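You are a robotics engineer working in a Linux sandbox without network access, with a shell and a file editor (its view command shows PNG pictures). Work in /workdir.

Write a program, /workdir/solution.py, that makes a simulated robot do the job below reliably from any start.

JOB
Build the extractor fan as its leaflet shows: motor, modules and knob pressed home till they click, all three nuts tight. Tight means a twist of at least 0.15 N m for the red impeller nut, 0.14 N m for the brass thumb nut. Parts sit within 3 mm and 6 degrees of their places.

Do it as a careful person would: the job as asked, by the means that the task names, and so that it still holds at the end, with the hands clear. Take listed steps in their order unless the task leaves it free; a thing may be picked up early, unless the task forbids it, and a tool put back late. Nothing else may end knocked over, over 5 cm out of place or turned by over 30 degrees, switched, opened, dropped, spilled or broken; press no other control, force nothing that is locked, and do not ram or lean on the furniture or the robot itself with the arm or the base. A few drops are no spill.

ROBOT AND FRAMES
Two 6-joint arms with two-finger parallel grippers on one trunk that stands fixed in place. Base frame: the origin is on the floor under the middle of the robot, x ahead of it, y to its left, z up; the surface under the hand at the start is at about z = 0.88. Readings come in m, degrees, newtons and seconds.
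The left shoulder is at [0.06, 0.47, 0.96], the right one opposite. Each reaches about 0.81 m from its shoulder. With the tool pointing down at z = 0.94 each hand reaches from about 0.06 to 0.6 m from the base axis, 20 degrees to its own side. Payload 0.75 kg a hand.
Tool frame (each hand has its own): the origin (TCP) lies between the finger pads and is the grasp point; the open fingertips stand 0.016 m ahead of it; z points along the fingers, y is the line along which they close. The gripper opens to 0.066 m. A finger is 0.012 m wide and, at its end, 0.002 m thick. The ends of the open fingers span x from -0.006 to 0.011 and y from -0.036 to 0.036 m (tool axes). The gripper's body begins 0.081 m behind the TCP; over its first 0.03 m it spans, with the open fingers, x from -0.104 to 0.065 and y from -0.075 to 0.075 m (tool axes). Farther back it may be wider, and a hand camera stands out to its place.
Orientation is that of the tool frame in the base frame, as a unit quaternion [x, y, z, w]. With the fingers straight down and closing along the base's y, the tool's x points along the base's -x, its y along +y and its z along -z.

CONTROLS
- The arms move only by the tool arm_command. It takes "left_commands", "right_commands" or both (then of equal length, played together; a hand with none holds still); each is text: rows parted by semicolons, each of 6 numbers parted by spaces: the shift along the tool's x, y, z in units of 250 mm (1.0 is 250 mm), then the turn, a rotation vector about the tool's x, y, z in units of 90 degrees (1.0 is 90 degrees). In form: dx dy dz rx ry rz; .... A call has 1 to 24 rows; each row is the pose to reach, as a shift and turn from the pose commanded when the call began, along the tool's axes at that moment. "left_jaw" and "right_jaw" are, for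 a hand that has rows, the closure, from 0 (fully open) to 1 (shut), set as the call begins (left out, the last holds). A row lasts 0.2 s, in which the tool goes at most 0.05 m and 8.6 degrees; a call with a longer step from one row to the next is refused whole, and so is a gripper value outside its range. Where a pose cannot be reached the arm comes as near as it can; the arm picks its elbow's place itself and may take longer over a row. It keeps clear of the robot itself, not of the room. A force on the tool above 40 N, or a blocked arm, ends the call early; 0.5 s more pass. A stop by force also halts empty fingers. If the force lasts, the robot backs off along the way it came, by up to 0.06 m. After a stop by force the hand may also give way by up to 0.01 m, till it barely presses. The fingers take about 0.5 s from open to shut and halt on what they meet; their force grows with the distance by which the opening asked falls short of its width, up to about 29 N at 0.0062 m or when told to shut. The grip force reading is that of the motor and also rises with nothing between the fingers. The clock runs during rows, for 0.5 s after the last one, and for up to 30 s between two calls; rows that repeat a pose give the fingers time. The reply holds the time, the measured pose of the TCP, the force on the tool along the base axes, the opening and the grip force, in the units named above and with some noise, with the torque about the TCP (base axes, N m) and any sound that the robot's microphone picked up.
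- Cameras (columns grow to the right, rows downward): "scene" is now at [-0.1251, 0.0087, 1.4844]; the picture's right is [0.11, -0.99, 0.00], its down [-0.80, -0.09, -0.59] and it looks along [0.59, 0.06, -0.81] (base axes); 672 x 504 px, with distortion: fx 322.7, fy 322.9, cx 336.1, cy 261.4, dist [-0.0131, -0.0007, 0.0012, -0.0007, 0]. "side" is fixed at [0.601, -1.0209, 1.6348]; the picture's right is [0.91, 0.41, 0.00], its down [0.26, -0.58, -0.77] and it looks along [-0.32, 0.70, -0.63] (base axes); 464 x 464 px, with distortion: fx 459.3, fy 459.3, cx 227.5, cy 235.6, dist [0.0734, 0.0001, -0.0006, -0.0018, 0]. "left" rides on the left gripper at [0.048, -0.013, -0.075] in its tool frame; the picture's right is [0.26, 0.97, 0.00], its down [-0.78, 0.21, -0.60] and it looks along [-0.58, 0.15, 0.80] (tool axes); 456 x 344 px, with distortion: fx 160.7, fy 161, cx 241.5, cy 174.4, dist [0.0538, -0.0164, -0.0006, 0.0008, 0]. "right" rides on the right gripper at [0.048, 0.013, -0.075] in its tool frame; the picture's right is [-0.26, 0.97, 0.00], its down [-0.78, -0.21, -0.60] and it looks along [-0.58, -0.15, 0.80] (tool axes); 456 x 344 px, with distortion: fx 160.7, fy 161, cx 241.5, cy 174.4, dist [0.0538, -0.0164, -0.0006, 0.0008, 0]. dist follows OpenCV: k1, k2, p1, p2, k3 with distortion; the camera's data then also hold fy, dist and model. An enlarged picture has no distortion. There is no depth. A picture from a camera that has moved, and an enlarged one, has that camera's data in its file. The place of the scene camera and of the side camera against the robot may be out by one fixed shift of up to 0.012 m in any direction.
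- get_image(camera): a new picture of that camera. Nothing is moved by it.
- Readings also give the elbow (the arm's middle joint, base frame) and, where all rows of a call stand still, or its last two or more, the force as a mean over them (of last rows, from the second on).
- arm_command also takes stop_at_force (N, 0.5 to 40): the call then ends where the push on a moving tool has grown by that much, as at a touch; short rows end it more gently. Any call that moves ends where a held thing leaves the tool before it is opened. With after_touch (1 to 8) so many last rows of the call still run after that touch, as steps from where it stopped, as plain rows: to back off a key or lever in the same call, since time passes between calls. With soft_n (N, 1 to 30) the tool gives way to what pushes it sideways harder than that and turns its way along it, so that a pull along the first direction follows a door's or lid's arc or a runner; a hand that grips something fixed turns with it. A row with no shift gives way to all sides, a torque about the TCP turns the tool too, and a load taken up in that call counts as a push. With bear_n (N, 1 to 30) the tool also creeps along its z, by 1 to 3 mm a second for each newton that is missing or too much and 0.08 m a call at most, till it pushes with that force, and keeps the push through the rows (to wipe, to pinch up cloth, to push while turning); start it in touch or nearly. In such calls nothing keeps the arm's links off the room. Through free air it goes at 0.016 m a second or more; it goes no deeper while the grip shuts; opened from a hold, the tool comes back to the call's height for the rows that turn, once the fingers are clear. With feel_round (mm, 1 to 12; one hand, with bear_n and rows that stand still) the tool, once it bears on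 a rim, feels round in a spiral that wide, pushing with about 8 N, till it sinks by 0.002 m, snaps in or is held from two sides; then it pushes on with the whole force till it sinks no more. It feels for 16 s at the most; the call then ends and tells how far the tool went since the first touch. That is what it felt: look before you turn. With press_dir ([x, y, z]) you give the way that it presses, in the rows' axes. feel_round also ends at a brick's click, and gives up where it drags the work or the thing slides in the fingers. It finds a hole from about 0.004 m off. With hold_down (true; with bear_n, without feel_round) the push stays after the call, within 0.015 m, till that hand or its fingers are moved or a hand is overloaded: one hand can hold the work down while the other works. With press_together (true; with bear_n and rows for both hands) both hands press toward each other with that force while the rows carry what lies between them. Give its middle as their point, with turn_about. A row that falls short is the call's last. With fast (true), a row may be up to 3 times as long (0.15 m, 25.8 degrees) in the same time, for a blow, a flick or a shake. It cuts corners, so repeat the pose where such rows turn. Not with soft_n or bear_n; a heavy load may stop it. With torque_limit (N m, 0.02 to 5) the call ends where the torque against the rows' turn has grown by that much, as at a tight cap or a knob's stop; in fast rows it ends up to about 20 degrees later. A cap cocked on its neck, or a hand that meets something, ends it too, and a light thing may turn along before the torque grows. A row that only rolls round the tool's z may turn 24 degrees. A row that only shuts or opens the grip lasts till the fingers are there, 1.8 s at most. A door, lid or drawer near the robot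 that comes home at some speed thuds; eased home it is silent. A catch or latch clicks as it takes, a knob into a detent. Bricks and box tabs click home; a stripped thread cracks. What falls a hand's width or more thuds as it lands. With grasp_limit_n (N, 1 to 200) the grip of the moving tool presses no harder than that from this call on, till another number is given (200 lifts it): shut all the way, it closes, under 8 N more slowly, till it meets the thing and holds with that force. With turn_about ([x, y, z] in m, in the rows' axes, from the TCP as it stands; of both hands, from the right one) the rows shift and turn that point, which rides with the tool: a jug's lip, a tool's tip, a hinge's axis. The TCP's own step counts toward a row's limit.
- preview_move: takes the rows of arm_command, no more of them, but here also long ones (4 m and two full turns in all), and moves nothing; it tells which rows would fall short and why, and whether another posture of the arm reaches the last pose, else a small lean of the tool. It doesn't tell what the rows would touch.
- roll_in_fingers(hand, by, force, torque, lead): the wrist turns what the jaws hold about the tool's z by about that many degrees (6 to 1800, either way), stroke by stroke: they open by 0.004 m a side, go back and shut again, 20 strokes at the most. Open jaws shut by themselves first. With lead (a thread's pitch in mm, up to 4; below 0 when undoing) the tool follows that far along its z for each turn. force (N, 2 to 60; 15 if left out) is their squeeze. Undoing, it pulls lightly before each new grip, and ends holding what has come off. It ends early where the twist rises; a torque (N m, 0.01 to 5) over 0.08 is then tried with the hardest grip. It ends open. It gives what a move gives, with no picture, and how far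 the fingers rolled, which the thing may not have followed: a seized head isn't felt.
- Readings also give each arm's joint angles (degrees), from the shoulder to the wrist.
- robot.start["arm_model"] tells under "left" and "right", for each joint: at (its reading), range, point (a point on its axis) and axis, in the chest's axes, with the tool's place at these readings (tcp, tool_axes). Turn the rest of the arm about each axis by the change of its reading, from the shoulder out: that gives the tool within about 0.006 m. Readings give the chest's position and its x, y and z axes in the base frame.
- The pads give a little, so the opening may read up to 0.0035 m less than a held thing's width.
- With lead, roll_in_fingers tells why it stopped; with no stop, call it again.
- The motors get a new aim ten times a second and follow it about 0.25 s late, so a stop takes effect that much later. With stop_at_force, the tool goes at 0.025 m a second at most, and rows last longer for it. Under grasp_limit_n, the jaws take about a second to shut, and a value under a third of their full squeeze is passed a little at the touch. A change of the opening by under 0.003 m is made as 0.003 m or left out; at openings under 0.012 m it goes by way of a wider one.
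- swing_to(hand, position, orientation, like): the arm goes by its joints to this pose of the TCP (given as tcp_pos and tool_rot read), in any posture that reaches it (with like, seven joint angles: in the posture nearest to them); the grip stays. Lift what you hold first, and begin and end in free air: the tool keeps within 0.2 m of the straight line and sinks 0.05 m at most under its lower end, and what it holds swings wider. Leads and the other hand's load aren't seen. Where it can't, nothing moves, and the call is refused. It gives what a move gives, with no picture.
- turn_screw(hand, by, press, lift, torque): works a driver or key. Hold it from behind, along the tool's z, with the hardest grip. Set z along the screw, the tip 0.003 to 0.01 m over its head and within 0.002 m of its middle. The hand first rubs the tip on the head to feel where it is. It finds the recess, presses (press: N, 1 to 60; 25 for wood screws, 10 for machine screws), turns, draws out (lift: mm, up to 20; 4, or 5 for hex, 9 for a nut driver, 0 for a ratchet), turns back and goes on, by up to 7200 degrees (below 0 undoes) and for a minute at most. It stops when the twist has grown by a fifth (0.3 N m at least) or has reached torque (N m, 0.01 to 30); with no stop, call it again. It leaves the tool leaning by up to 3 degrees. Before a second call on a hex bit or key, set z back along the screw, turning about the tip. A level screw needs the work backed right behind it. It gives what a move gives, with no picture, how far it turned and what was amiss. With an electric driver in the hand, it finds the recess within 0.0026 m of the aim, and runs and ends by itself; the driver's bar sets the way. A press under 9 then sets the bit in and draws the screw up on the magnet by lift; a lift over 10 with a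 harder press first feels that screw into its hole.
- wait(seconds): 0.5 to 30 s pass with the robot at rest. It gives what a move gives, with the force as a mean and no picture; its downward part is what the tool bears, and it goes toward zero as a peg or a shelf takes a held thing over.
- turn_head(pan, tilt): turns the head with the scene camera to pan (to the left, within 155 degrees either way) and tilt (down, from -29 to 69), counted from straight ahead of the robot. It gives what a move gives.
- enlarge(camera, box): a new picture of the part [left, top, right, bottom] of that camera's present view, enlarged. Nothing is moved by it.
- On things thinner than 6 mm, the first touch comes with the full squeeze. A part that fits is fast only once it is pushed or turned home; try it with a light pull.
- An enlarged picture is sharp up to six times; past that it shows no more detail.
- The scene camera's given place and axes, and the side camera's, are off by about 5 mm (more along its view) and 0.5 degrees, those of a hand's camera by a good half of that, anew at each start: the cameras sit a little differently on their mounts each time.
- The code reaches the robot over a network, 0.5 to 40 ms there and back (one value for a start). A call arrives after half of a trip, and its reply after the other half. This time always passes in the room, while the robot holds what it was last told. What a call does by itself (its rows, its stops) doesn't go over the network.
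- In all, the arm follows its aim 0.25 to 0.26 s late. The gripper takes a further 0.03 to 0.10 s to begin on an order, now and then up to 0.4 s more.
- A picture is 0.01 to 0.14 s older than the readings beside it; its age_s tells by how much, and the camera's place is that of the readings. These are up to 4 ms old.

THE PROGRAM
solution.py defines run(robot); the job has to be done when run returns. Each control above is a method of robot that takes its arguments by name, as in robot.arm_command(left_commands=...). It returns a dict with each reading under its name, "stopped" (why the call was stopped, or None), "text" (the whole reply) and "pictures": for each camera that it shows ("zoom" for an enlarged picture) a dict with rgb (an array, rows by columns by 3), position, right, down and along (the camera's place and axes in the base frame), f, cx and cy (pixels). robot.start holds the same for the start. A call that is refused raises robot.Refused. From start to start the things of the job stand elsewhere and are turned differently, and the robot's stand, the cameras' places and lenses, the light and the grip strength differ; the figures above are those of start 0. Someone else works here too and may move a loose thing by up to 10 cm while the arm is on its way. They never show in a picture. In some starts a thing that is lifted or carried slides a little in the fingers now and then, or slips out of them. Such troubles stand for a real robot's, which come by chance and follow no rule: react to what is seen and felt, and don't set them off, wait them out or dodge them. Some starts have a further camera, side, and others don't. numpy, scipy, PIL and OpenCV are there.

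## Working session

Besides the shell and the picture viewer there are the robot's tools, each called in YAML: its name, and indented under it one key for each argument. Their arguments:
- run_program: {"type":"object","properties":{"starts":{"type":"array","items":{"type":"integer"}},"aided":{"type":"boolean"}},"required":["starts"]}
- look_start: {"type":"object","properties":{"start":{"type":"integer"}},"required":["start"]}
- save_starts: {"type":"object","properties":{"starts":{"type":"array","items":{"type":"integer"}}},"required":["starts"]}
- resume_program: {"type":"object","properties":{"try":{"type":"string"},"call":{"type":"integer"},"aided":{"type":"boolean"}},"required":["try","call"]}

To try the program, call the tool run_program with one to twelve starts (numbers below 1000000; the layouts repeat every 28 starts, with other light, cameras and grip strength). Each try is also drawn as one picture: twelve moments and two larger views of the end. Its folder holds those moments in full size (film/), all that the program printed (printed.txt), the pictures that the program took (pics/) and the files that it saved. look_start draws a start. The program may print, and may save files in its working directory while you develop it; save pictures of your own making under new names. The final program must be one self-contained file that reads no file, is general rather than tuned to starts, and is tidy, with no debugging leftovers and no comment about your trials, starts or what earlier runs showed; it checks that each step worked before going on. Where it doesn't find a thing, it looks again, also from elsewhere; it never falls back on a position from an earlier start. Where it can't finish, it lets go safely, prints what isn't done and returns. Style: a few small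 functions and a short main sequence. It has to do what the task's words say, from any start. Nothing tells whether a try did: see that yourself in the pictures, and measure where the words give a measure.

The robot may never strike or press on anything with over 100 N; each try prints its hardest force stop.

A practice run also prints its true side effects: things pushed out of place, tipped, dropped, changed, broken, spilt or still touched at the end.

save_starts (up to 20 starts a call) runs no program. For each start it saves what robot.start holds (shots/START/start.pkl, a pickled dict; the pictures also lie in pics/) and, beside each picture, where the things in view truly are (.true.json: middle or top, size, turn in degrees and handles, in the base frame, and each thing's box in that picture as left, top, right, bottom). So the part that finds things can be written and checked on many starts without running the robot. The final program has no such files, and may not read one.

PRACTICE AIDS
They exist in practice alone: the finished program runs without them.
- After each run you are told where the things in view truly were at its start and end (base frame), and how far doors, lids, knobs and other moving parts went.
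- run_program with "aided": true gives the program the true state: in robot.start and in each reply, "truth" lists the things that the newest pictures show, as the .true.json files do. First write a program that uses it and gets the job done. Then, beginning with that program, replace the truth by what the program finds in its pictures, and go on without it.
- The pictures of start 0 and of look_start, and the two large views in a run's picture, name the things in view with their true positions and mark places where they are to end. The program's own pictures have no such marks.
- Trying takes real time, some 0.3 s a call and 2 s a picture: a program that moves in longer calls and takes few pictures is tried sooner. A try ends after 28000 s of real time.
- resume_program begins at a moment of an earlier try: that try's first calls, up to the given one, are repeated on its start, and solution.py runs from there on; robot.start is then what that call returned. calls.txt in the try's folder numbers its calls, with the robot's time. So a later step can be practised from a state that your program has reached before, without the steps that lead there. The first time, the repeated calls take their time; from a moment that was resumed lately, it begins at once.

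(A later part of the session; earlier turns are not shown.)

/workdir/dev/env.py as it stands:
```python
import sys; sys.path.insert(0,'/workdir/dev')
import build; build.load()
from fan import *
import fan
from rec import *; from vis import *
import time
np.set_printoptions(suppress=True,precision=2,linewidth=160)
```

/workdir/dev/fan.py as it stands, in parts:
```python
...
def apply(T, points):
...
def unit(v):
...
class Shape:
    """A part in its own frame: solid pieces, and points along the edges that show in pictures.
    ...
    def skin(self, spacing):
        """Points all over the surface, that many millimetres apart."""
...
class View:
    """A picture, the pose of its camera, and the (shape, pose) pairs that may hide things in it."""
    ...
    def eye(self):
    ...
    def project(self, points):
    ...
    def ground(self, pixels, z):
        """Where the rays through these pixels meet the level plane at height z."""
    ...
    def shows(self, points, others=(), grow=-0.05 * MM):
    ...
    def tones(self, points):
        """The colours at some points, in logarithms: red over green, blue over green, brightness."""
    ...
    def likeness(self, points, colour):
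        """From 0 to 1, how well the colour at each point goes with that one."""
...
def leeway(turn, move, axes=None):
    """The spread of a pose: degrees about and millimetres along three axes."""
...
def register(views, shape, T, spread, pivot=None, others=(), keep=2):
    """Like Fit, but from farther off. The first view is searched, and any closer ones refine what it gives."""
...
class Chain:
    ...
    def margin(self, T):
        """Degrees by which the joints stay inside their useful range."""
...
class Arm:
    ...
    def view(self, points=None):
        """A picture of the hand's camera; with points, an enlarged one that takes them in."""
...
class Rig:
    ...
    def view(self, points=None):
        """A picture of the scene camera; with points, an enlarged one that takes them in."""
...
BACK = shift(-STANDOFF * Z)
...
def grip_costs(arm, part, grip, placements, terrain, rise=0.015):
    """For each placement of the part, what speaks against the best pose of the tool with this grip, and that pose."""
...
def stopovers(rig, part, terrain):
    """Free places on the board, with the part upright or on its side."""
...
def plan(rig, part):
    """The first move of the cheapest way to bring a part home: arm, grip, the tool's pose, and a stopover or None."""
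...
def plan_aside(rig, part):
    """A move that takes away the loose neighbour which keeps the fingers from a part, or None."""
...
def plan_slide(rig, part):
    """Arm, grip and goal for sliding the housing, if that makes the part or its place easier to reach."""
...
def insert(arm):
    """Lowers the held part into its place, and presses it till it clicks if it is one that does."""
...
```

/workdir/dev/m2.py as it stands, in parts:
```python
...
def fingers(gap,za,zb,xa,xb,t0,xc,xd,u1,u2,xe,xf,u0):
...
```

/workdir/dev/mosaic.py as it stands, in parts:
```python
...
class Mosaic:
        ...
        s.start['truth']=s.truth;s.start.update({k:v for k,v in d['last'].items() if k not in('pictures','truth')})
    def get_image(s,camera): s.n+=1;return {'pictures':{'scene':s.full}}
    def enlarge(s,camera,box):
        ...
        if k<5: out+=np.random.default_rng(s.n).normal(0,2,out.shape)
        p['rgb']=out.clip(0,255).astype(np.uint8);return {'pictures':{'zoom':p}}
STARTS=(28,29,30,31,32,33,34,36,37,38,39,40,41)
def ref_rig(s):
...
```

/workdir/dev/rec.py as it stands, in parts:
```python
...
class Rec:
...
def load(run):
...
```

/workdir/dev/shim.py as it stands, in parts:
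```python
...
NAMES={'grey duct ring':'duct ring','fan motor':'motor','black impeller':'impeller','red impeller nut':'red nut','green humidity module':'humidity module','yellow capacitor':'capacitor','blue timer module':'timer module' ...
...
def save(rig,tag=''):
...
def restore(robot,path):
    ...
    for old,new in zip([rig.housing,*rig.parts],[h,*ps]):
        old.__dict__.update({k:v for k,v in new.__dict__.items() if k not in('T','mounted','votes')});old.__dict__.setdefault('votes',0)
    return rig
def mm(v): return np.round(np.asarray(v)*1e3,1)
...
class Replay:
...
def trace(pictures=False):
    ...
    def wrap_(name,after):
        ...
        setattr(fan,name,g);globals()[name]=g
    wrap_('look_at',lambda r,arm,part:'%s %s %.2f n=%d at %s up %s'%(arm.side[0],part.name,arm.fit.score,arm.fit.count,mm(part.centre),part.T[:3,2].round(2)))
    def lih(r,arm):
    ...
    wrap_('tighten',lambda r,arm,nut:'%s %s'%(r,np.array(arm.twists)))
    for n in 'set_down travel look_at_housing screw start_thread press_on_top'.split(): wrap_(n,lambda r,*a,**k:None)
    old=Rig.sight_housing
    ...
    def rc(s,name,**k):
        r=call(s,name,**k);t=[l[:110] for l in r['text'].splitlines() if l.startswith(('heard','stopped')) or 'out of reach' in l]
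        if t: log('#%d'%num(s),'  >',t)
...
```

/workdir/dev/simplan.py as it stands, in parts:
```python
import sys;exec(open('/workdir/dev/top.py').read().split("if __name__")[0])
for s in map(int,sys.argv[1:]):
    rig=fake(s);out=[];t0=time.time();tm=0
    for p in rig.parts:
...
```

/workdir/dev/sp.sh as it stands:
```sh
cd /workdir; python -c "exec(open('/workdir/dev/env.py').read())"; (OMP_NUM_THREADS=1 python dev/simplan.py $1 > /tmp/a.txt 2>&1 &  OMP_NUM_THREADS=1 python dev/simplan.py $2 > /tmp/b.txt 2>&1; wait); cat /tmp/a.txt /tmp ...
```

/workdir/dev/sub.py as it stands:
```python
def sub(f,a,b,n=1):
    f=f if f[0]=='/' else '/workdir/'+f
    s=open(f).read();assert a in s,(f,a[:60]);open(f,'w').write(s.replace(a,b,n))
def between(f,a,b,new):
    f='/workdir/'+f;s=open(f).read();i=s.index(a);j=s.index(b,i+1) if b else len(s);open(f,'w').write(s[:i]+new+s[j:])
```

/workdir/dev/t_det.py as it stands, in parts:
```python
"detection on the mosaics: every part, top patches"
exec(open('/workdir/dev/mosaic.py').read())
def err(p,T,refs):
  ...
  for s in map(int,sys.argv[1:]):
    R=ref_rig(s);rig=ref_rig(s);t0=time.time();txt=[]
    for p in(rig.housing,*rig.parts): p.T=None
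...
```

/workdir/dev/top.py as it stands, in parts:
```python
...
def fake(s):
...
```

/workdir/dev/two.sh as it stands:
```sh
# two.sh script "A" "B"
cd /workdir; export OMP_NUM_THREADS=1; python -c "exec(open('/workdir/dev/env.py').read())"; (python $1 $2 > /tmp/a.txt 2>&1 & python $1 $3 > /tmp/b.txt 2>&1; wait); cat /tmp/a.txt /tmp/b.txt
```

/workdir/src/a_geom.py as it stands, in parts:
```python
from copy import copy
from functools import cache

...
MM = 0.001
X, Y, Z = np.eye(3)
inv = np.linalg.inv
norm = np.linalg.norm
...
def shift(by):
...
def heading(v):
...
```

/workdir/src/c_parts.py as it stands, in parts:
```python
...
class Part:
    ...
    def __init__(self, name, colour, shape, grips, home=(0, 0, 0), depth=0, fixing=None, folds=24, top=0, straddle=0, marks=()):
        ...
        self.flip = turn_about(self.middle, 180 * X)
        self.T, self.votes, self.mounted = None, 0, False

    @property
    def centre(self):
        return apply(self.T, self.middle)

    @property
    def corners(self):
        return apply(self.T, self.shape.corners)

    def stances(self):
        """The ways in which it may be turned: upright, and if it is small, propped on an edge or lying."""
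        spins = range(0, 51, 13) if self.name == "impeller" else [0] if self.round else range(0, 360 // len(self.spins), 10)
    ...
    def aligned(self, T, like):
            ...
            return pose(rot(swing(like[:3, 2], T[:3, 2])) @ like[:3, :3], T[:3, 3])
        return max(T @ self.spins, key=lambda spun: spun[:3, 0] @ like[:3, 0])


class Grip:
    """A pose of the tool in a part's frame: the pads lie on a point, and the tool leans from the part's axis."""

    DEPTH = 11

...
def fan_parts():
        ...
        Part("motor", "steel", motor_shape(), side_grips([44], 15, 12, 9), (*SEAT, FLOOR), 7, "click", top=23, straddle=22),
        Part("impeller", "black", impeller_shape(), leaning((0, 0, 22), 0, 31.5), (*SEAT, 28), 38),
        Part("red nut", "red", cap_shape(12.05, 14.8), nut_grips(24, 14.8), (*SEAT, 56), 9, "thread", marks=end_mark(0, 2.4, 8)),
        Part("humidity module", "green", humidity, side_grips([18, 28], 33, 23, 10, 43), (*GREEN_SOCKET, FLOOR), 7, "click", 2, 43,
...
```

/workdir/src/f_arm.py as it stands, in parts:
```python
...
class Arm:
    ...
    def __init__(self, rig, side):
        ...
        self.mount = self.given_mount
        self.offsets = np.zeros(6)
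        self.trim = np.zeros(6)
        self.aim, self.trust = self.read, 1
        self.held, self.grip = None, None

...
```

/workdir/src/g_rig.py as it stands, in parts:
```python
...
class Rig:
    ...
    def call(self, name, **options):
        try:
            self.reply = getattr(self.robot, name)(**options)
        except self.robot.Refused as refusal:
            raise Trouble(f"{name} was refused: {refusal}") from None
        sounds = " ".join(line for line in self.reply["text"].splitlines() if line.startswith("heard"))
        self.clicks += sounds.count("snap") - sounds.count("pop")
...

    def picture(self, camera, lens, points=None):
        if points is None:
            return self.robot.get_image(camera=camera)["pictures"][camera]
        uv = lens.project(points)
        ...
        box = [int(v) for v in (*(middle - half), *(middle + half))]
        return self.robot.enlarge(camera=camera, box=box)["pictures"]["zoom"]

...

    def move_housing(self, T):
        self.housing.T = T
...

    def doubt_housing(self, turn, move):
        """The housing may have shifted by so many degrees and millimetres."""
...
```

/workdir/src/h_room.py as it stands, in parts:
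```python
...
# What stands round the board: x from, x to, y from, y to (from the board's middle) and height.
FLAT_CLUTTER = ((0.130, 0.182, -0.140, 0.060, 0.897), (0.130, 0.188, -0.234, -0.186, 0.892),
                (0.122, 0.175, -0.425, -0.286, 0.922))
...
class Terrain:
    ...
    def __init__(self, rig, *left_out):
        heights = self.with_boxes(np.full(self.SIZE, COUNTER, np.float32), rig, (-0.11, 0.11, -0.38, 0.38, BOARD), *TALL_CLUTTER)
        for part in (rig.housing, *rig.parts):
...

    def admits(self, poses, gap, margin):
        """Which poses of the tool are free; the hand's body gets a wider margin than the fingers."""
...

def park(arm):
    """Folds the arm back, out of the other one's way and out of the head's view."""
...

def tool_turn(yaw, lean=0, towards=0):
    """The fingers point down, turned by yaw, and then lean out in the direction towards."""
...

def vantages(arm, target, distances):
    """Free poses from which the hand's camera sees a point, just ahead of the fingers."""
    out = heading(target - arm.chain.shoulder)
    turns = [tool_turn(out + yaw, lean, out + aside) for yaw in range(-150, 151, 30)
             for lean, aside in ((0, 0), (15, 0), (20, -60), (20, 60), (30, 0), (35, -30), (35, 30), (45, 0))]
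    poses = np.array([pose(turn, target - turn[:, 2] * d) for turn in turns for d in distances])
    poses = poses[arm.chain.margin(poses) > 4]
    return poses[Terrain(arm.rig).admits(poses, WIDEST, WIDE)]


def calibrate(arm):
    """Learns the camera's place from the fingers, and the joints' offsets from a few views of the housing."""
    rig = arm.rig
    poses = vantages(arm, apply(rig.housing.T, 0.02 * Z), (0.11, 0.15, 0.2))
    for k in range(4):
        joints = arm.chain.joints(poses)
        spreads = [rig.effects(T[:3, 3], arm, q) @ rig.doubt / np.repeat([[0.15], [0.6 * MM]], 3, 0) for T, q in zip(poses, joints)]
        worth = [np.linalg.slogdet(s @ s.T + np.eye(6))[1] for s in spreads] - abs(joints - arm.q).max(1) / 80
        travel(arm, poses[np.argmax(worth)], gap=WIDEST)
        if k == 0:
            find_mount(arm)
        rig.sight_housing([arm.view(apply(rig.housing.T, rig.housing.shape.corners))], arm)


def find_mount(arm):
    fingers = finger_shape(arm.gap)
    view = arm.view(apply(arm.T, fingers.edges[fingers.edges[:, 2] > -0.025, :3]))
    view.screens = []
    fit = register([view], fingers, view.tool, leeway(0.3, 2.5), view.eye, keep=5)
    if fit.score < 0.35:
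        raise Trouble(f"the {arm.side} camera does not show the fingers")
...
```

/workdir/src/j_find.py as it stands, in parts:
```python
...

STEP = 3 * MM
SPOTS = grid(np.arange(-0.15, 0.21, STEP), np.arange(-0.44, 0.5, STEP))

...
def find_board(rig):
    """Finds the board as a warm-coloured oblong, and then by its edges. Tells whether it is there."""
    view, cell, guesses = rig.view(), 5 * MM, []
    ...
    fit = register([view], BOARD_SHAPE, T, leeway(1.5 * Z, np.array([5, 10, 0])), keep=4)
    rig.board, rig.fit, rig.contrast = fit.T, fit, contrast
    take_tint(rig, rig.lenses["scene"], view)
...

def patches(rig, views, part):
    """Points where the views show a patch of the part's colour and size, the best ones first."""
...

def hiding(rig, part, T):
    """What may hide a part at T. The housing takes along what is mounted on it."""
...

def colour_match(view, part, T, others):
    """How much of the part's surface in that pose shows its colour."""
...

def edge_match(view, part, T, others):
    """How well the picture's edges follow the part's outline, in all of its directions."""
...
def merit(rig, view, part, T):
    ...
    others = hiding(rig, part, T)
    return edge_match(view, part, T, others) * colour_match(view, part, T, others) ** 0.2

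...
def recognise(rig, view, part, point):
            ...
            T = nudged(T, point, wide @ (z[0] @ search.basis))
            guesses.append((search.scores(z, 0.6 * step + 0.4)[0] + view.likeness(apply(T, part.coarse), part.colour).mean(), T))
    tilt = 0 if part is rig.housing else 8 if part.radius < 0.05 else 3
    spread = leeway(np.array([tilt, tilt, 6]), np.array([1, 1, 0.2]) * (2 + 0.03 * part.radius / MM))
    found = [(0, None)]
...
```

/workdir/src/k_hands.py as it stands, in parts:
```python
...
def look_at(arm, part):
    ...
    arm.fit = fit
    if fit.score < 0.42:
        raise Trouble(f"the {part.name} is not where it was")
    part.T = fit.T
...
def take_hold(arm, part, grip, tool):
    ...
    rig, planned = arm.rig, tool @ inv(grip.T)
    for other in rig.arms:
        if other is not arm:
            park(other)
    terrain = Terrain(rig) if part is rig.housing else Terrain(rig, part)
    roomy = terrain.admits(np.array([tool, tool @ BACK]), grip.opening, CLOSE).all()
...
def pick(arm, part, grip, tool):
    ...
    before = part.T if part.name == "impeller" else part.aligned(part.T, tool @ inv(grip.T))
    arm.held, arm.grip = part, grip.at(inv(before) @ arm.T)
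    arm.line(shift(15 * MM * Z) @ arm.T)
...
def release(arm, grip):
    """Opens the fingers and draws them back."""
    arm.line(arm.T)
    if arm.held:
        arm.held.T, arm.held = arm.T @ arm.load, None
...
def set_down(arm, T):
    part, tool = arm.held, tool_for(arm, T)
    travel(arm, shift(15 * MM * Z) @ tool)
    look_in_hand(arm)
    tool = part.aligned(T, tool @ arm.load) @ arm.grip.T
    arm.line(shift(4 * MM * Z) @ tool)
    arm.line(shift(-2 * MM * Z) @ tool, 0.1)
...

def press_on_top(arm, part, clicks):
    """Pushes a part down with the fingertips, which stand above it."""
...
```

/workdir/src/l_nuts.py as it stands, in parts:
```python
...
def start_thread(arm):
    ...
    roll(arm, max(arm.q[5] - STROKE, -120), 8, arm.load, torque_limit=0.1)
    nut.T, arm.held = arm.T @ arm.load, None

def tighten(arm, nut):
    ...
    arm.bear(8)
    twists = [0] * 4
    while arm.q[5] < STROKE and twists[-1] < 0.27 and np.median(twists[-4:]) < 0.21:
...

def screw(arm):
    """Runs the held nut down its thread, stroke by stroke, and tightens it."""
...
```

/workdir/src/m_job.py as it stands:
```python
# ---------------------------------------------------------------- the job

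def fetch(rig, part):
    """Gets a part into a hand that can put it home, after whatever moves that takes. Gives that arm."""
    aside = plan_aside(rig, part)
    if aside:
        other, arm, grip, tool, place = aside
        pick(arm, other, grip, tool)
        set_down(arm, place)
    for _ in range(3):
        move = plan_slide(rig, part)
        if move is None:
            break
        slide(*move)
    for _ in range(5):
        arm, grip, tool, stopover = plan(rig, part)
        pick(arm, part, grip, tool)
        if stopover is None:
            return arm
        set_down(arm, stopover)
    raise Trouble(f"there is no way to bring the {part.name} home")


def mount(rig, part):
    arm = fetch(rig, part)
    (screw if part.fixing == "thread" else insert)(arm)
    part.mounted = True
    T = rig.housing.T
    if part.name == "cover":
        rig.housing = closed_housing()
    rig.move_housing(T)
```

```bash
cd /workdir && python - <<'E'
import sys;sys.path.insert(0,'/workdir/dev')
from sub import *
sub('src/h_room.py','''np.full(self.SIZE, COUNTER, np.float32), rig, (-0.11, 0.11, -0.38, 0.38, BOARD), *TALL_CLUTTER)''','''np.full(self.SIZE, COUNTER - 0.02, np.float32), rig, *TOPS, *TALL_CLUTTER)''')
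sub('src/h_room.py','''FLAT_CLUTTER = (''','''TOPS = ((-0.14, 0.6, -0.9, 0.385, COUNTER), (-0.11, 0.11, -0.38, 0.38, BOARD))
FLAT_CLUTTER = (''')
between('src/j_find.py','def patches(','def hiding(','''def coloured(rig, view, part, points):
    """From 0 to 1, how well each point shows the part's colour, unless a known thing of that colour accounts for it."""
    like = view.likeness(points, part.colour)
    if part.name == "brass nut":
        like = np.maximum(like, 0.6 * (view.tones(points)[..., 2] > np.log(250)))
    alike = [(other.shape, other.T) for other in (rig.housing, *rig.parts)
             if other is not part and other.T is not None and norm(np.subtract(other.colour[0], part.colour[0])[:2]) < 0.2]
    if part is not rig.housing and not rig.cover.mounted:
        alike.append((SOCKETS, rig.housing.T))
    likely = like > 0.1
    if likely.any() and part is not rig.housing:
        like[likely] *= view.shows(view.ground(view.project(points[likely]), COUNTER), alike, 1.5 * MM)
    return like


def patches(rig, views, part):
    """Points where the views show a patch of the part's colour and size, the best ones first."""
    points = apply(rig.board, SPOTS + min(part.skin[:, 2].mean(), 0.03) * Z)
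    share = np.max([coloured(rig, view, part, points) for view in views], 0)
    share *= np.where((abs(SPOTS[..., :2]) < [0.115, 0.385]).all(2), 1, 0.5)
    width = part.skin.std(0).mean() * 0.85 / STEP
    patch = ndimage.gaussian_filter(share, width, mode="nearest") - ndimage.gaussian_filter(share, 2 * width, mode="nearest")
    peaks = (patch == ndimage.maximum_filter(patch, int(5 * width))) & (patch > 0.015)
    return points[peaks][np.argsort(-patch[peaks])]


''')
between('src/j_find.py','def colour_match(','def edge_match(','''def colour_match(rig, view, part, T, others):
    """How much of the part's surface in that pose shows its colour."""
    points = apply(T, part.skin[::len(part.skin) // 400 + 1])
    points = points[view.shows(points + unit(view.eye - points) * 1.5 * MM, [(part.shape, T)])]
    seen = view.shows(points, others)
    return coloured(rig, view, part, points)[seen].sum() / ((seen.sum() + len(seen)) / 2) if seen.any() else 0


''')
sub('src/j_find.py','colour_match(view, part, T, others) **','colour_match(rig, view, part, T, others) **')
sub('src/j_find.py','view.likeness(apply(T, part.coarse), part.colour).mean()','coloured(rig, view, part, apply(T, part.coarse)).mean()')
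sub('src/j_find.py','np.array([1, 1, 0.2]) * (2 + 0.03 * part.radius / MM))','np.array([2, 2, 0]) + 0.04 * part.radius / MM)')
sub('src/j_find.py','''SPOTS = grid(''','''SOCKETS = Shape().box(17.5, 12.5, FLOOR, 11, GREEN_SOCKET, wall=3).box(17.5, 12.5, FLOOR, 11, BLUE_SOCKET, wall=3)
SPOTS = grid(''')
E
cat > dev/det.sh <<'E'
bash dev/two.sh dev/t_det.py "28 29 30 31 32 33 34" "36 37 38 39 40 41" | sed -E 's/\| [a-z ]{4} ([12][0-9] )?[4-7][0-9]\([0-2],[0-2]\) //g; s/\| [a-z ]{4} [4-7][0-9]\([0-2],[0-2]\)$//'
E
bash dev/det.sh
```

```text
28 17s hous 63(0,0) 
29 21s hous 55(0,0) 12 13 11 12 9 | capa 47(3,9) 
30 17s hous 57(0,0) | bras 59(2,5) 
31 20s hous 61(0,0) | humi 37(26,87) 20 20 14(26,58) 
32 15s hous 60(0,0) | humi 51(7,50) | capa 48(1,35) 
33 15s hous 63(0,0) | red  64(3,1) 
34 16s hous 62(0,0) | knob 63(3,0)
36 17s hous 58(0,0) | humi 47(4,31) 
37 26s hous 61(0,0) | impe 39(1,0) 38(1,0) 11 9 9 11 | moto 38(1,0) 15 29 14 25 30 
38 17s hous 62(0,0) | capa 53(4,28) | red  50(1,62) 
39 19s hous 58(0,0) 10 11 12 6 8 | red  33(21,88) | bras 67(4,0) | knob 54(1,4)
40 17s hous 59(0,0) 
41 16s hous 60(0,0) | humi 48(3,6) 
```

```bash
cd /workdir && python - <<'E'
import sys;sys.path.insert(0,'/workdir/dev')
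from sub import *
sub('src/a_geom.py','from copy import copy\n','from contextlib import suppress\nfrom copy import copy\n')
sub('src/c_parts.py','self.T, self.votes, self.mounted = None, 0, False','self.T, self.votes, self.mounted, self.done = None, 0, False, False')
sub('src/c_parts.py','(*SEAT, 28), 38)','(*SEAT, 28), 38, top=28, straddle=16)')
sub('src/c_parts.py','9, "thread", marks','9, "thread", top=15,\n             marks')
sub('src/c_parts.py','''class Grip:''','''class Grip:''')
sub('src/c_parts.py','''        return max(T @ self.spins, key=lambda spun: spun[:3, 0] @ like[:3, 0])
''','''        return max(T @ self.spins, key=lambda spun: spun[:3, 0] @ like[:3, 0])

    def sits_in(self, housing):
        """Whether the part is in its place in a housing with that pose; a nut may still be up on its thread."""
        off = inv(housing @ self.home) @ self.aligned(self.T, housing @ self.home)
        return norm(off[:2, 3]) < 4 * MM and norm(rotvec(off)) < 9 and off[2, 3] < 3.5 * MM + self.depth * (self.fixing == "thread")
''')
# rig
sub('src/g_rig.py','''        try:
            self.reply = getattr(self.robot, name)(**options)
''','''        try:
            reply = getattr(self.robot, name)(**options)
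''')
between('src/g_rig.py','        sounds = " "','    def picture(','''        sounds = " ".join(line for line in reply["text"].splitlines() if line.startswith("heard"))
        self.clicks += sounds.count("snap") - sounds.count("pop")
        if "left_tcp_pos" in reply:
            self.reply = reply
        return reply

''')
sub('src/g_rig.py','self.robot.get_image(camera=camera)','self.call("get_image", camera=camera)')
sub('src/g_rig.py','self.robot.enlarge(camera=camera, box=box)','self.call("enlarge", camera=camera, box=box)')
between('src/g_rig.py','    def move_housing(','    def doubt_housing(','''    @property
    def clicks_due(self):
        return sum(part.done and part.fixing == "click" for part in self.parts)

    def move_housing(self, T):
        for part in self.mounted:
            part.T = T @ inv(self.housing.T) @ part.T
        self.housing.T = T

''')
sub('src/h_room.py','''    def admits(self''','''    def in_sight(self, points, eyes):
        """For each eye, which of the points nothing hides from it."""
        ways, clear = unit(eyes[:, None] - points), True
        for distance in np.arange(0.004, 0.15, 0.004):
            cells = self.cells(points + distance * ways)
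            clear &= self.maps[CLOSE][cells[..., 0], cells[..., 1]] < points[:, 2] + distance * ways[..., 2]
        return clear

    def admits(self''')
between('src/h_room.py','def park(','def tool_turn(','''def folded(arm):
    return np.array([-40 if arm.side == "left" else 40, -42, 103, 0, 112, 0])


def park(rig, but=None):
    """Folds the arms back, out of each other's way and out of the head's view."""
    for arm in rig.arms:
        if arm is not but and abs(arm.q - folded(arm)).max() > 8:
            travel(arm, arm.chain.tool(folded(arm)))


''')
between('src/h_room.py','def vantages(','def find_mount(','''def vantages(arm, target, distances):
    """Poses from which the hand's camera sees a point, just ahead of the fingers."""
    out = heading(target - arm.chain.shoulder)
    turns = [tool_turn(out + yaw, lean, out + aside) for yaw in range(-150, 151, 30)
             for lean, aside in ((0, 0), (15, 0), (20, -60), (20, 60), (30, 0), (35, -30), (35, 30), (45, 0), (15, 180))]
    poses = np.array([pose(turn, target - turn[:, 2] * d) for turn in turns for d in distances])
    return poses[arm.chain.margin(poses) > 4]


def calibrate(arm):
    """Learns the camera's place from the fingers, and the joints' offsets from a few views of the housing."""
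    rig, sightings = arm.rig, 0
    poses = vantages(arm, apply(rig.housing.T, 0.02 * Z), (0.12, 0.16, 0.2))
    poses = poses[poses[:, 2, 3] > BOARD + 0.125]
    park(rig, arm)
    for k in range(4):
        joints = arm.chain.joints(poses)
        spreads = [rig.effects(T[:3, 3], arm, q) @ rig.doubt / np.repeat([[0.15], [0.6 * MM]], 3, 0) for T, q in zip(poses, joints)]
        worth = [np.linalg.slogdet(s @ s.T + np.eye(6))[1] for s in spreads] - abs(joints - arm.q).max(1) / 80
        travel(arm, poses[np.argmax(worth)], gap=WIDEST)
        if k == 0:
            find_mount(arm)
            take_tint(rig, arm.blank(), arm.view())
        sightings += rig.sight_housing([arm.view(rig.housing.corners)], arm) is not None
    if sightings < 3:
        raise Trouble(f"the {arm.side} camera does not show the housing")
    arm.calibrated = True


''')
sub('src/f_arm.py','''        self.offsets = np.zeros(6)
''','''        self.offsets, self.calibrated = np.zeros(6), False
''')
sub('src/j_find.py','STEP = 3 * MM\n','FOUND, SURE = 0.35, 0.41\nSTEP = 3 * MM\n')
open('src/j_find.py','a').write('''def locate(rig, look, views, part):
    """Looks closer at the likeliest patches in some views till one is the part. Tells whether one was."""
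    best = (0, None, None)
    for point in patches(rig, views, part)[:6]:
        if best[0] < SURE:
            view = look(surroundings(part, point, 12 * MM))
            best = max(best, (*recognise(rig, view, part, point), view), key=lambda each: each[0])
    if best[0] > FOUND and part is rig.housing:
        rig.move_housing(pose(rot(Z * heading(best[1][:3, 0])), best[2].ground(best[2].project(best[1][:3, 3]), BOARD)[0]))
    elif best[0] > FOUND:
        part.T, part.votes = best[1], 0
        check_ends(best[2], part, rig.others(part))
    return best[0] > FOUND


def overview(rig):
    """Enlarged views of the head's camera that cover the board and what is round it."""
    return [rig.view(apply(rig.board, strip.reshape(-1, 3))) for strip in np.array_split(SPOTS[::17], 3, axis=1)]


def find_housing(rig):
    if rig.housing.T is not None:
        rig.doubt_housing(2, 3)
        if rig.sight_housing([rig.view(rig.housing.corners)]) is not None:
            return
    if locate(rig, rig.view, overview(rig), rig.housing):
        rig.doubt_housing(2, 20)
        if rig.sight_housing([rig.view(rig.housing.corners)]) is not None:
            return
    raise Trouble("the housing is not to be seen")


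def has_moved(rig, part):
    """Whether the head's camera shows that a part is no longer where it was."""
    others = rig.others(part)
    if rig.lenses["scene"].shows(apply(part.T, part.coarse), others).mean() < 0.6:
        return False
    view = rig.view(surroundings(part, part.centre, 12 * MM))
    return merit(rig, view, part, register([view], part.shape, part.T, leeway(2, 2), others=others).T) < FOUND - 0.03


def survey(rig):
    """Checks with the head's camera where the housing and the loose parts are."""
    park(rig)
    find_housing(rig)
    lost = [part for part in rig.parts if not part.mounted and (part.T is None or has_moved(rig, part))]
    for part in lost:
        part.T = None
    views = overview(rig) if lost else []
    for part in sorted(lost, key=lambda part: -part.radius):
        locate(rig, rig.view, views, part)


def look_from_above(rig, terrain, points, distances, facing=0 * Z):
    """Takes a hand to where its camera sees most of some points, if it can from along that axis. Gives its arm."""
    best, target = (-np.inf, None, None), points.mean(0)
    for arm in rig.arms:
        poses = vantages(arm, target, distances)
        poses = poses[Terrain(rig).admits(poses, WIDEST, HIGH)]
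        eyes = (poses @ arm.mount)[:, :3, 3]
        worth = (terrain.in_sight(points, eyes).mean(1) + np.minimum(abs(unit(eyes - target) @ facing), 0.55)
                 - norm(eyes - target, axis=1) - abs(arm.chain.joints(poses) - arm.q).max(1) / 400
                 - norm(target - arm.chain.shoulder))
        if worth.max(initial=-np.inf) > best[0]:
            best = worth.max(), arm, poses[worth.argmax()]
    if best[1] is None:
        raise Trouble("no hand can look there")
    park(rig, best[1])
    travel(*best[1:], gap=WIDEST)
    return best[1]


def seek(rig, parts):
    """Looks for parts with the hands' cameras, first where the head's camera can't see."""
    terrain = Terrain(rig)
    points = apply(rig.board, SPOTS[7:-8:6, 10:-30:6] + 12 * MM * Z).reshape(-1, 3)
    points = points[terrain.in_sight(points, 9 * Z[None])[0]]
    doubt = np.where(terrain.in_sight(points, rig.lenses["scene"].eye[None])[0], 0.15, 1)
    near = norm(points[:, None] - points, axis=2) < 0.07
    for _ in range(8):
        if all(part.T is not None for part in parts):
            return
        chosen = near[(near @ doubt).argmax()]
        with suppress(Trouble):
            arm = look_from_above(rig, terrain, points[chosen & (doubt > 0.9 * doubt[chosen].mean())], (0.13, 0.18))
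            view = arm.view()
            for part in parts:
                if part.T is None:
                    locate(rig, arm.view, [view], part)
            doubt[terrain.in_sight(points, view.eye[None])[0] & view.shows(points) & (norm(points - view.eye, axis=1) < 0.3)] *= 0.1
        doubt[chosen] *= 0.3


def inspect(rig, part):
    """Makes sure from above how a part lies, and whether it sits in its place."""
    distances = np.array([0.07, 0.1, 0.14]) + part.radius
    facing = part.T[:3, :3] @ part.marks[0][2] if part.marks else 0 * Z
    points = apply(part.T, part.coarse[::len(part.coarse) // 60 + 1])
    arm = look_from_above(rig, Terrain(rig, part), points, distances, facing)
    view = arm.view(surroundings(part, part.centre, 15 * MM))
    T = register([view], part.shape, part.T, leeway(4, 3), others=rig.others(part)).T
    worth = merit(rig, view, part, T)
    afresh = recognise(rig, view, part, points.mean(0))
    arm.merits = worth, afresh[0]
    if afresh[0] > worth + 0.02:
        (worth, T), part.votes = afresh, 0
    if worth < FOUND - 0.03:
        part.T, part.mounted = None, False
        raise Trouble(f"the {part.name} is not where it seemed to be")
    part.T = T
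    check_ends(view, part, rig.others(part))
    part.mounted = part.fixing != "click" and part.sits_in(rig.housing.T)


''')
# hands
sub('src/k_hands.py','''    if fit.score < 0.42:
''','''    arm.colour = colour_match(arm.rig, view, part, fit.T, arm.rig.others(part))
    if fit.score * arm.colour ** 0.2 < 0.3:
''')
sub('src/k_hands.py','''    for other in rig.arms:
        if other is not arm:
            park(other)
''','''    park(rig, arm)
''')
sub('src/k_hands.py','''    travel(arm, shift(15 * MM * Z) @ tool)
    look_in_hand(arm)
''','''    travel(arm, shift(15 * MM * Z) @ tool)
    with suppress(Trouble):
        look_in_hand(arm)
''')
between('src/k_hands.py','def press_on_top(',None,'''def approach(rig, part, grips):
    """Brings a hand up to a part that sits in the housing, ready for the best of some grips. Gives its arm."""
    terrain = Terrain(rig, part)
    ways = [(*grip_costs(arm, part, grip, part.T[None], terrain), arm, grip) for arm in rig.arms for grip in grips]
    cost, tools, arm, grip = min(ways, key=lambda way: way[0][0])
    if not np.isfinite(cost[0]):
        raise Trouble(f"the {part.name} is out of reach")
    park(rig, arm)
    travel(arm, tools[0] @ BACK, gap=grip.ajar)
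    return arm


def press_on_top(arm, part, clicks):
    """Pushes a part down with the fingertips, which stand above it."""
    turn = arm.T[:3, :3]
    tip = min((np.array([x, 0, FINGERTIP]) * MM for x in TIP_EDGES), key=lambda point: turn[2] @ point)
    top = part.top + max(part.T[2, 3] - (arm.rig.housing.T @ part.home)[2, 3], 0)
    tool = pose(turn, apply(look_at_housing(arm) @ part.home, top * Z) - turn @ tip)
    arm.line(shift(14 * MM * Z) @ tool)
    arm.stay(4, part.straddle)
    arm.settle(shift(5 * MM * Z) @ tool, 5 * MM * Z, 1.5, tip)
    arm.line(shift(-2 * MM * Z) @ tool, 0.1)
    press(arm, clicks)
    arm.line(shift(16 * MM * Z) @ tool)


def reseat(rig):
    """If something was heard to pop out, presses on what is mounted till it has clicked in again."""
    for part in rig.mounted[::-1]:
        if part.top and rig.clicks < rig.clicks_due:
            grips = [grip for a in (0, 90) for grip in leaning((0, 0, part.top / MM + 8), a, part.straddle / MM)]
            with suppress(Trouble):
                press_on_top(approach(rig, part, grips), part, rig.clicks_due)
    if rig.clicks < rig.clicks_due:
        raise Trouble("something has popped out and does not click in again")


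def insert(arm):
    """Lowers the held part into its place, and presses it till it clicks if it is one that does."""
    rig, part = arm.rig, arm.held
    clicks = rig.clicks_due + (part.fixing == "click")
    tool = enter(arm, clicks)
    if part.fixing:
        press(arm, clicks)
    else:
        arm.line(shift(-MM * Z) @ tool, 0.08)
        arm.bear(5)
    arm.off = height_above(arm, tool)
    release(arm, arm.grip)
    for _ in range(2):
        if part.fixing and rig.clicks < clicks:
            press_on_top(arm, part, clicks)


''')
# nuts
sub('src/l_nuts.py','nut.T, arm.held = arm.T @ arm.load, None','nut.T, nut.mounted, arm.held = arm.T @ arm.load, True, None')
between('src/l_nuts.py','    twists = [0] * 4','    arm.line(arm.T)\n    return tight','''    twists, tight = [], False
    while arm.q[5] < STROKE and not tight:
        roll(arm, 8, 2.1)
        twists.append(arm.reading("moment")[2])
        tight = twists[-1] > 0.42 or sum(twist > 0.22 for twist in twists[-8:]) >= 3
    arm.twists = twists
''')
between('src/l_nuts.py','def screw(',None,'''def screw(arm, nut):
    """Runs a nut down its thread, stroke by stroke, and tightens it."""
    stops = 0
    for _ in range(16):
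        near = regrip(arm, nut, TURNING_GRIP) < 2 * MM
        arm.bear(4)
        stops = 0 if roll(arm, 2 * STROKE, 8 if near or stops else 22, torque_limit=0.09) else stops + 1
        arm.line(arm.T)
        if arm.rig.clicks < arm.rig.clicks_due:
            raise Trouble(f"something popped out while the {nut.name} was turned")
        if stops > (not near) and tighten(arm, nut):
            arm.stay(3, nut.grips[0].opening)
            if look_at_nut(arm, nut) < 3 * MM:
                return release(arm, nut.grips[0])
    raise Trouble(f"the {nut.name} does not get tight")


''')
open('src/m_job.py','w').write('''# ---------------------------------------------------------------- the job

def get_ready(rig):
    """Finds the board and the housing, calibrates both arms and finds the parts."""
    for arm in rig.arms:
        if rig.board is None:
            arm.follow([folded(arm)])
    park(rig)
    find_board(rig)
    find_housing(rig)
    for arm in rig.arms:
        if not arm.calibrated:
            calibrate(arm)
    park(rig)
    find_board(rig)
    survey(rig)
    seek(rig, rig.parts)


def make_way(rig, part):
    """Moves a neighbour aside and slides the housing, as far as the part or its place is hard to reach."""
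    aside = None if part.mounted else plan_aside(rig, part)
    if aside:
        other, arm, grip, tool, place = aside
        pick(arm, other, grip, tool)
        set_down(arm, place)
    for _ in range(3):
        move = plan_slide(rig, part)
        if move is None:
            break
        slide(*move)


def fetch(rig, part):
    """Gets a part into a hand that can put it home, if need be by way of stopovers. Gives that arm."""
    for _ in range(5):
        arm, grip, tool, stopover = plan(rig, part)
        pick(arm, part, grip, tool)
        if stopover is None:
            return arm
        set_down(arm, stopover)
    raise Trouble(f"there is no way to bring the {part.name} home")


def mount(rig, part):
    """Finds a part and brings it home, from wherever it is."""
    seek(rig, [part])
    if part.T is None:
        raise Trouble(f"the {part.name} is not to be found")
    inspect(rig, part)
    if part.mounted and not part.fixing:
        return
    make_way(rig, part)
    arm = approach(rig, part, part.grips[:1]) if part.mounted else fetch(rig, part)
    if part.fixing == "thread":
        if arm.held:
            start_thread(arm)
        return screw(arm, part)
    insert(arm)
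    if not part.fixing:
        inspect(rig, part)
    if not (part.mounted or rig.clicks > rig.clicks_due):
        raise Trouble(f"the {part.name} does not go home")


def build_on(rig, part):
    """Adds a part to the fan, once all that came before it sits fast."""
    if not (part.fixing == "click" and rig.clicks > rig.clicks_due):
        survey(rig)
        reseat(rig)
        mount(rig, part)
    part.T, part.mounted, part.done = rig.housing.T @ part.home, True, True
    if part is rig.cover:
        T, rig.housing = rig.housing.T, closed_housing()
        rig.housing.T = T


def let_go(arm):
    """Frees the hand: what it holds is left where it has clicked in, or else set down on the board."""
    rig, part = arm.rig, arm.held
    if part and arm.gap < arm.grip.width / 4:
        part.T, arm.held = None, None
    elif part and rig.clicks > rig.clicks_due:
        release(arm, arm.grip)
        part.mounted = True
    elif part:
        part.T, terrain = arm.T @ arm.load, Terrain(rig)
        places = stopovers(rig, part, terrain)
        cost = grip_costs(arm, part, arm.grip, places, terrain)[0] + 5 * norm(places[:, :2, 3] - part.T[:2, 3], axis=1)
        set_down(arm, places[cost.argmin()] if np.isfinite(cost).any() else arm.taken_from)
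    else:
        arm.stay(3, arm.gap + 7 * MM)


def persist(rig, step, *arguments, tries=10):
    """Does a step; after each mishap it frees the hands and starts that step anew."""
    for left in reversed(range(tries)):
        try:
            return step(rig, *arguments)
        except Trouble as trouble:
            print(f"{trouble}; trying again" if left else trouble)
            for arm in rig.arms:
                for k in range(4):
                    with suppress(Trouble):
                        if arm.held or k == 0:
                            let_go(arm)
            if not left or any(arm.held for arm in rig.arms):
                raise


def run(robot):
    rig = Rig(robot)
    try:
        persist(rig, get_ready, tries=3)
        for part in rig.parts:
            persist(rig, build_on, part)
        persist(rig, reseat, tries=2)
        print("The fan is built.")
    except Trouble:
        print("Not done:", ", ".join(part.name for part in rig.parts if not part.done) or "a part has come loose")
    with suppress(Trouble):
        persist(rig, park, tries=3)
''')
sub('src/k_hands.py','arm.held, arm.grip = part, grip.at(inv(before) @ arm.T)','arm.held, arm.grip, arm.taken_from = part, grip.at(inv(before) @ arm.T), before')
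sub('src/f_arm.py','self.held, self.grip = None, None','self.held, self.grip, self.taken_from = None, None, None')
sub('src/j_find.py','''"""Finds the board as a warm-coloured oblong, and then by its edges. Tells whether it is there."""''','''"""Finds the board as a warm-coloured oblong, and then by its edges."""''')
between('src/j_find.py','    rig.board, rig.fit, rig.contrast','def coloured(','''    if contrast < 0.07 or fit.score < 0.3:
        rig.call("turn_head", pan=0, tilt=48)
        rig.lenses["scene"] = View(rig.picture("scene", None))
        raise Trouble("the board is not to be seen")
    rig.board = fit.T
    take_tint(rig, rig.lenses["scene"], view)


''')
sub('dev/mosaic.py',"return {'pictures':{'scene'","return {'text':'','pictures':{'scene'")
sub('dev/mosaic.py',"return {'pictures':{'zoom'","return {'text':'','pictures':{'zoom'")
E
python - <<'E'
exec(open('/workdir/dev/env.py').read())
import rec
d,log=rec.load(33)
for e in log:
    if e[1] in('enlarge','get_image'): print(e[1],list(e[3]),repr(e[3]['text'][:300]));break
E
```

```text
enlarge ['stopped', 'text', '6.27 times; it has an f, cx and cy of its own', 'truth', 'pictures'] '6.27 times; it has an f, cx and cy of its own'
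```

```bash
cd /workdir && python - <<'E'
import sys;sys.path.insert(0,'/workdir/dev')
from sub import *
sub('src/i_plan.py','''    for arm in rig.arms:
        own = np''','''    if part.mounted:
        return holds, np.zeros((len(holds), 1))
    for arm in rig.arms:
        own = np''')
sub('dev/simplan.py',"""exec(open('/workdir/dev/top.py').read().split("if __name__")[0])""","exec(open('/workdir/dev/mosaic.py').read())")
sub('dev/simplan.py',"rig=fake(s)","rig=ref_rig(s)")
sub('dev/shim.py',"""    for n in 'set_down""","""    def pt(rig,part):
        if part.T is None: return part.name+' none'
        ts=[t for t in rig.truth if NAMES.get(t['name'])==part.name];t=min(ts,key=lambda t:norm(t['centre']-part.centre)) if ts else None
        return '%s %s up %s v%.1f'%(part.name,mm(part.centre).astype(int),part.T[:3,2].round(2),part.votes)+(' err %s t%d'%(mm(part.centre-t['centre']).round().astype(int),t['tilt']) if t else '')
    wrap_('locate',lambda r,rig,look,views,part:'%s %s'%(r,pt(rig,part)))
    wrap_('recognise',lambda r,rig,view,part,p:log('   rec %s %.2f'%(part.name,r[0])))
    wrap_('inspect',lambda r,rig,part:'%s m%d %s'%(pt(rig,part),part.mounted,[(a.side[0],np.round(a.__dict__.pop('merits'),2)) for a in rig.arms if hasattr(a,'merits')]))
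    wrap_('has_moved',lambda r,rig,part:part.name if r else None)
    wrap_('look_from_above',lambda r,rig,t,p,*a:'%s at %s q %s'%(r.side,mm(p.mean(0)).astype(int),r.q.round()))
    wrap_('let_go',lambda r,arm:None)
    def ck(r,rig,*a): save(rig);return 'DONE '+(a[0].name if a else '')+' real %.0f cpu %.0f'%(time.time()-rig.robot._t0,time.process_time())
    wrap_('get_ready',ck);wrap_('build_on',ck)
    for n in 'reseat mount survey set_down""")
sub('dev/shim.py',"""        r=call(s,name,**k);t=[""","""        r=call(s,name,**k);s.truth=r.get('truth') or getattr(s,'truth',[]);t=[""")
sub('dev/shim.py',"'%s %s %.2f n=%d at %s up %s'%(arm.side[0],part.name,arm.fit.score,","'%s %s %.2f c%.2f n=%d at %s up %s'%(arm.side[0],part.name,arm.fit.score,arm.colour,")
sub('dev/shim.py',"if k not in('T','mounted','votes')","if k not in('T','mounted','votes','done')")
open('dev/shim.py','a').write('''
def whole(robot,ck=None):
    "the whole job with logs; from a checkpoint if one is given"
    robot=Rec(robot);trace();fan.print=lambda *a:(log('PRINT',*a),0 if 'again' in str(a[0]) else print(*a))
    if ck:
        rig=restore(robot,glob.glob('/workdir/runs/'+ck)[0]);fan.Rig=lambda r:rig;fan.get_ready=lambda rig:None
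        b=fan.build_on;fan.build_on=lambda rig,part:part.done or b(rig,part)
    try: fan.run(robot)
    except Exception:
        import traceback;log(traceback.format_exc());raise
''')
open('dev/whole.py','w').write('''exec(open('/workdir/dev/env.py').read())
import shim
def run(robot): shim.whole(robot)
''')
E
bash dev/two.sh dev/simplan.py "28 29 30 31 32 33 34" "36 37 38 39 40 41"
```

```text
28 19s max 5 duct:r-12 0.58 | moto:r-12 0.58 | impe:r-24 0.58 | red :[r-24 [  0 -80] 0]r0 0.51 | humi_:l54 r-12 0.48 | capa_:r46 r0 0.42 | time:l-34 0.65 | cove:l-24 0.60 | bras:r0 0.46 | bras:l0 0.51 | knob:r0 0.44
29 34s max 11 duct:r0 0.42 | moto_:r34 r0 0.42 | impe:r0 0.42 | red :r24 r0 0.42 | humi_:r54 r-12 0.40 | capa_:r90 r40 r0 0.33 | time:r0 0.35 | cove:l0 r0 0.40 | bras:r0 0.39 | bras:r24 r0 0.43 | knob:r0 0.35
30 21s max 4 duct:r12 0.62 | moto_:l54 l0 0.54 | impe:r-24 0.62 | red :r-40 l0 0.54 | humi_:r54 l-12 0.57 | capa_:l-78 l34 l-24 0.63 | time:l-24 0.61 | cove:l-12 0.56 | bras:[l-12 [ 0 60] 40]FAIL  home first 1.1 kin 283 d [0.85, 0.3] | bras:[l-12 [   0 -100] -20]r0 0.51 | knob:r-34 0.64
31 27s max 4 duct:r0 0.57 | moto_:r90 r-34 r-12 0.57 | impe:r-12 0.57 | red :[r0 [-45 -60] 0]r24 r0 0.49 | humi_:{timer}l70 l40 r-12 0.46 | capa_:r34 r0 0.40 | time:l0 r-12 0.42 | cove:l24 0.62 | bras:r0 0.45 | bras:r0 0.51 | knob:r0 0.42
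32 27s max 8 duct:r0 0.55 | moto:r0 0.55 | impe:r-12 0.55 | red :[r-12 [ 30 -80] 0]r24 r0 0.52 | humi_:{cover}FAIL  home first 9.3 kin 8 d [0.63, 0.78] | capa_:l-40 r-12 0.58 | time:l-34 r-24 0.59 | cove:l-12 r-12 0.54 | bras:[r-12 [  30 -140] 60]r0 0.51 | bras:r0 0.49 | knob:[r-12 [-15  60] 0]r24 0.55
33 17s max 4 duct:r-12 0.58 | moto_:r-54 l0 0.50 | impe:r-24 0.58 | red :l-24 l0 0.50 | humi_:l54 l-12 0.59 | capa_:r34 r0 0.49 | time:l-12 0.58 | cove:l0 0.53 | bras:r0 0.53 | bras:[l-12 [ -45 -100] 0]r0 0.50 | knob:r12 0.40
34 39s max 9 duct:r-12 0.60 | moto_:r-34 r12 0.60 | impe:r-24 0.60 | red :[r-24 [  30 -120] 20]r0 0.52 | humi_:l-90 l-40 r0 0.54 | capa_:{timer}l90 r40 r0 0.46 | time:l-12 r-12 0.50 | cove:l0 r-12 0.51 | bras:[r-12 [-15 -20] -20]r0 0.49 | bras:r0 0.50 | knob:r12 0.45
36 36s max 8 duct:r-12 0.60 | moto_:r70 r40 r12 0.60 | impe:r-24 0.60 | red :[r-24 [  15 -140] -20]r0 0.52 | humi_:l78 l34 r-24 0.61 | capa_:{cover}l-128 r54 r-12 0.56 | time:l-24 r-24 0.59 | cove:l12 r-12 0.54 | bras:[r-12 [-45 -40] -60]r0 0.52 | bras:r0 0.46 | knob:r-12 0.47
37 29s max 9 duct:r0 0.56 | moto_:r46 r0 0.56 | impe:r12 0.56 | red :[r-24 [  0 -60] 0]r0 0.52 | humi_:r34 r-12 0.50 | capa_:l90 l-40 r0 0.43 | time:l-24 r0 0.46 | cove:l0 r12 0.50 | bras:r0 0.49 | bras:r0 0.52 | knob:r0 0.46
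38 20s max 4 duct:r-12 0.58 | moto_:r46 l0 0.50 | impe:r-24 0.58 | red :[r0 [  0 -60] 0]r0 0.53 | humi_:l54 r-12 0.49 | capa_:l90 l-40 r0 0.44 | time:l-34 0.63 | cove:l-12 0.58 | bras:r0 0.48 | bras:[r-12 [15  0] 40]r0 0.50 | knob:r-12 0.50
39 28s max 6 duct:r-24 0.63 | moto_:[r-24 [   0 -120] 0]r34 r0 0.55 | impe:r-12 0.55 | red :[r-24 [-15 -20] -20]r12 r0 0.53 | humi_:l54 r-12 0.49 | capa_:l78 l-40 r0 0.43 | time:l-34 r0 0.46 | cove:l-12 r12 0.51 | bras:[r-12 [ 0 60] 0]r0 0.51 | bras:[r-12 [-15 -80] 20]r0 0.49 | knob_:r34 0.45
40 24s max 5 duct:r-12 0.58 | moto_:r46 l0 0.50 | impe:r-24 0.58 | red :[r0 [  15 -100] 0]r0 0.51 | humi_:l90 r46 r-12 0.47 | capa_:l34 r0 0.41 | time:l0 r0 0.44 | cove:l-24 0.62 | bras:r0 0.46 | bras:r0 0.52 | knob:r0 0.44
41 22s max 4 duct:r-12 0.58 | moto_:r-54 l0 0.50 | impe:r-24 0.58 | red :[r0 [  0 -80] 0]r0 0.51 | humi_:l90 l-40 r-12 0.48 | capa_:l-54 r-12 0.42 | time:l0 r-12 0.44 | cove:l-24 0.60 | bras:r0 0.46 | bras:r0 0.53 | knob:r12 0.44
```

```bash
cd /workdir && cp dev/whole.py solution.py
```

```text
(no output)
```

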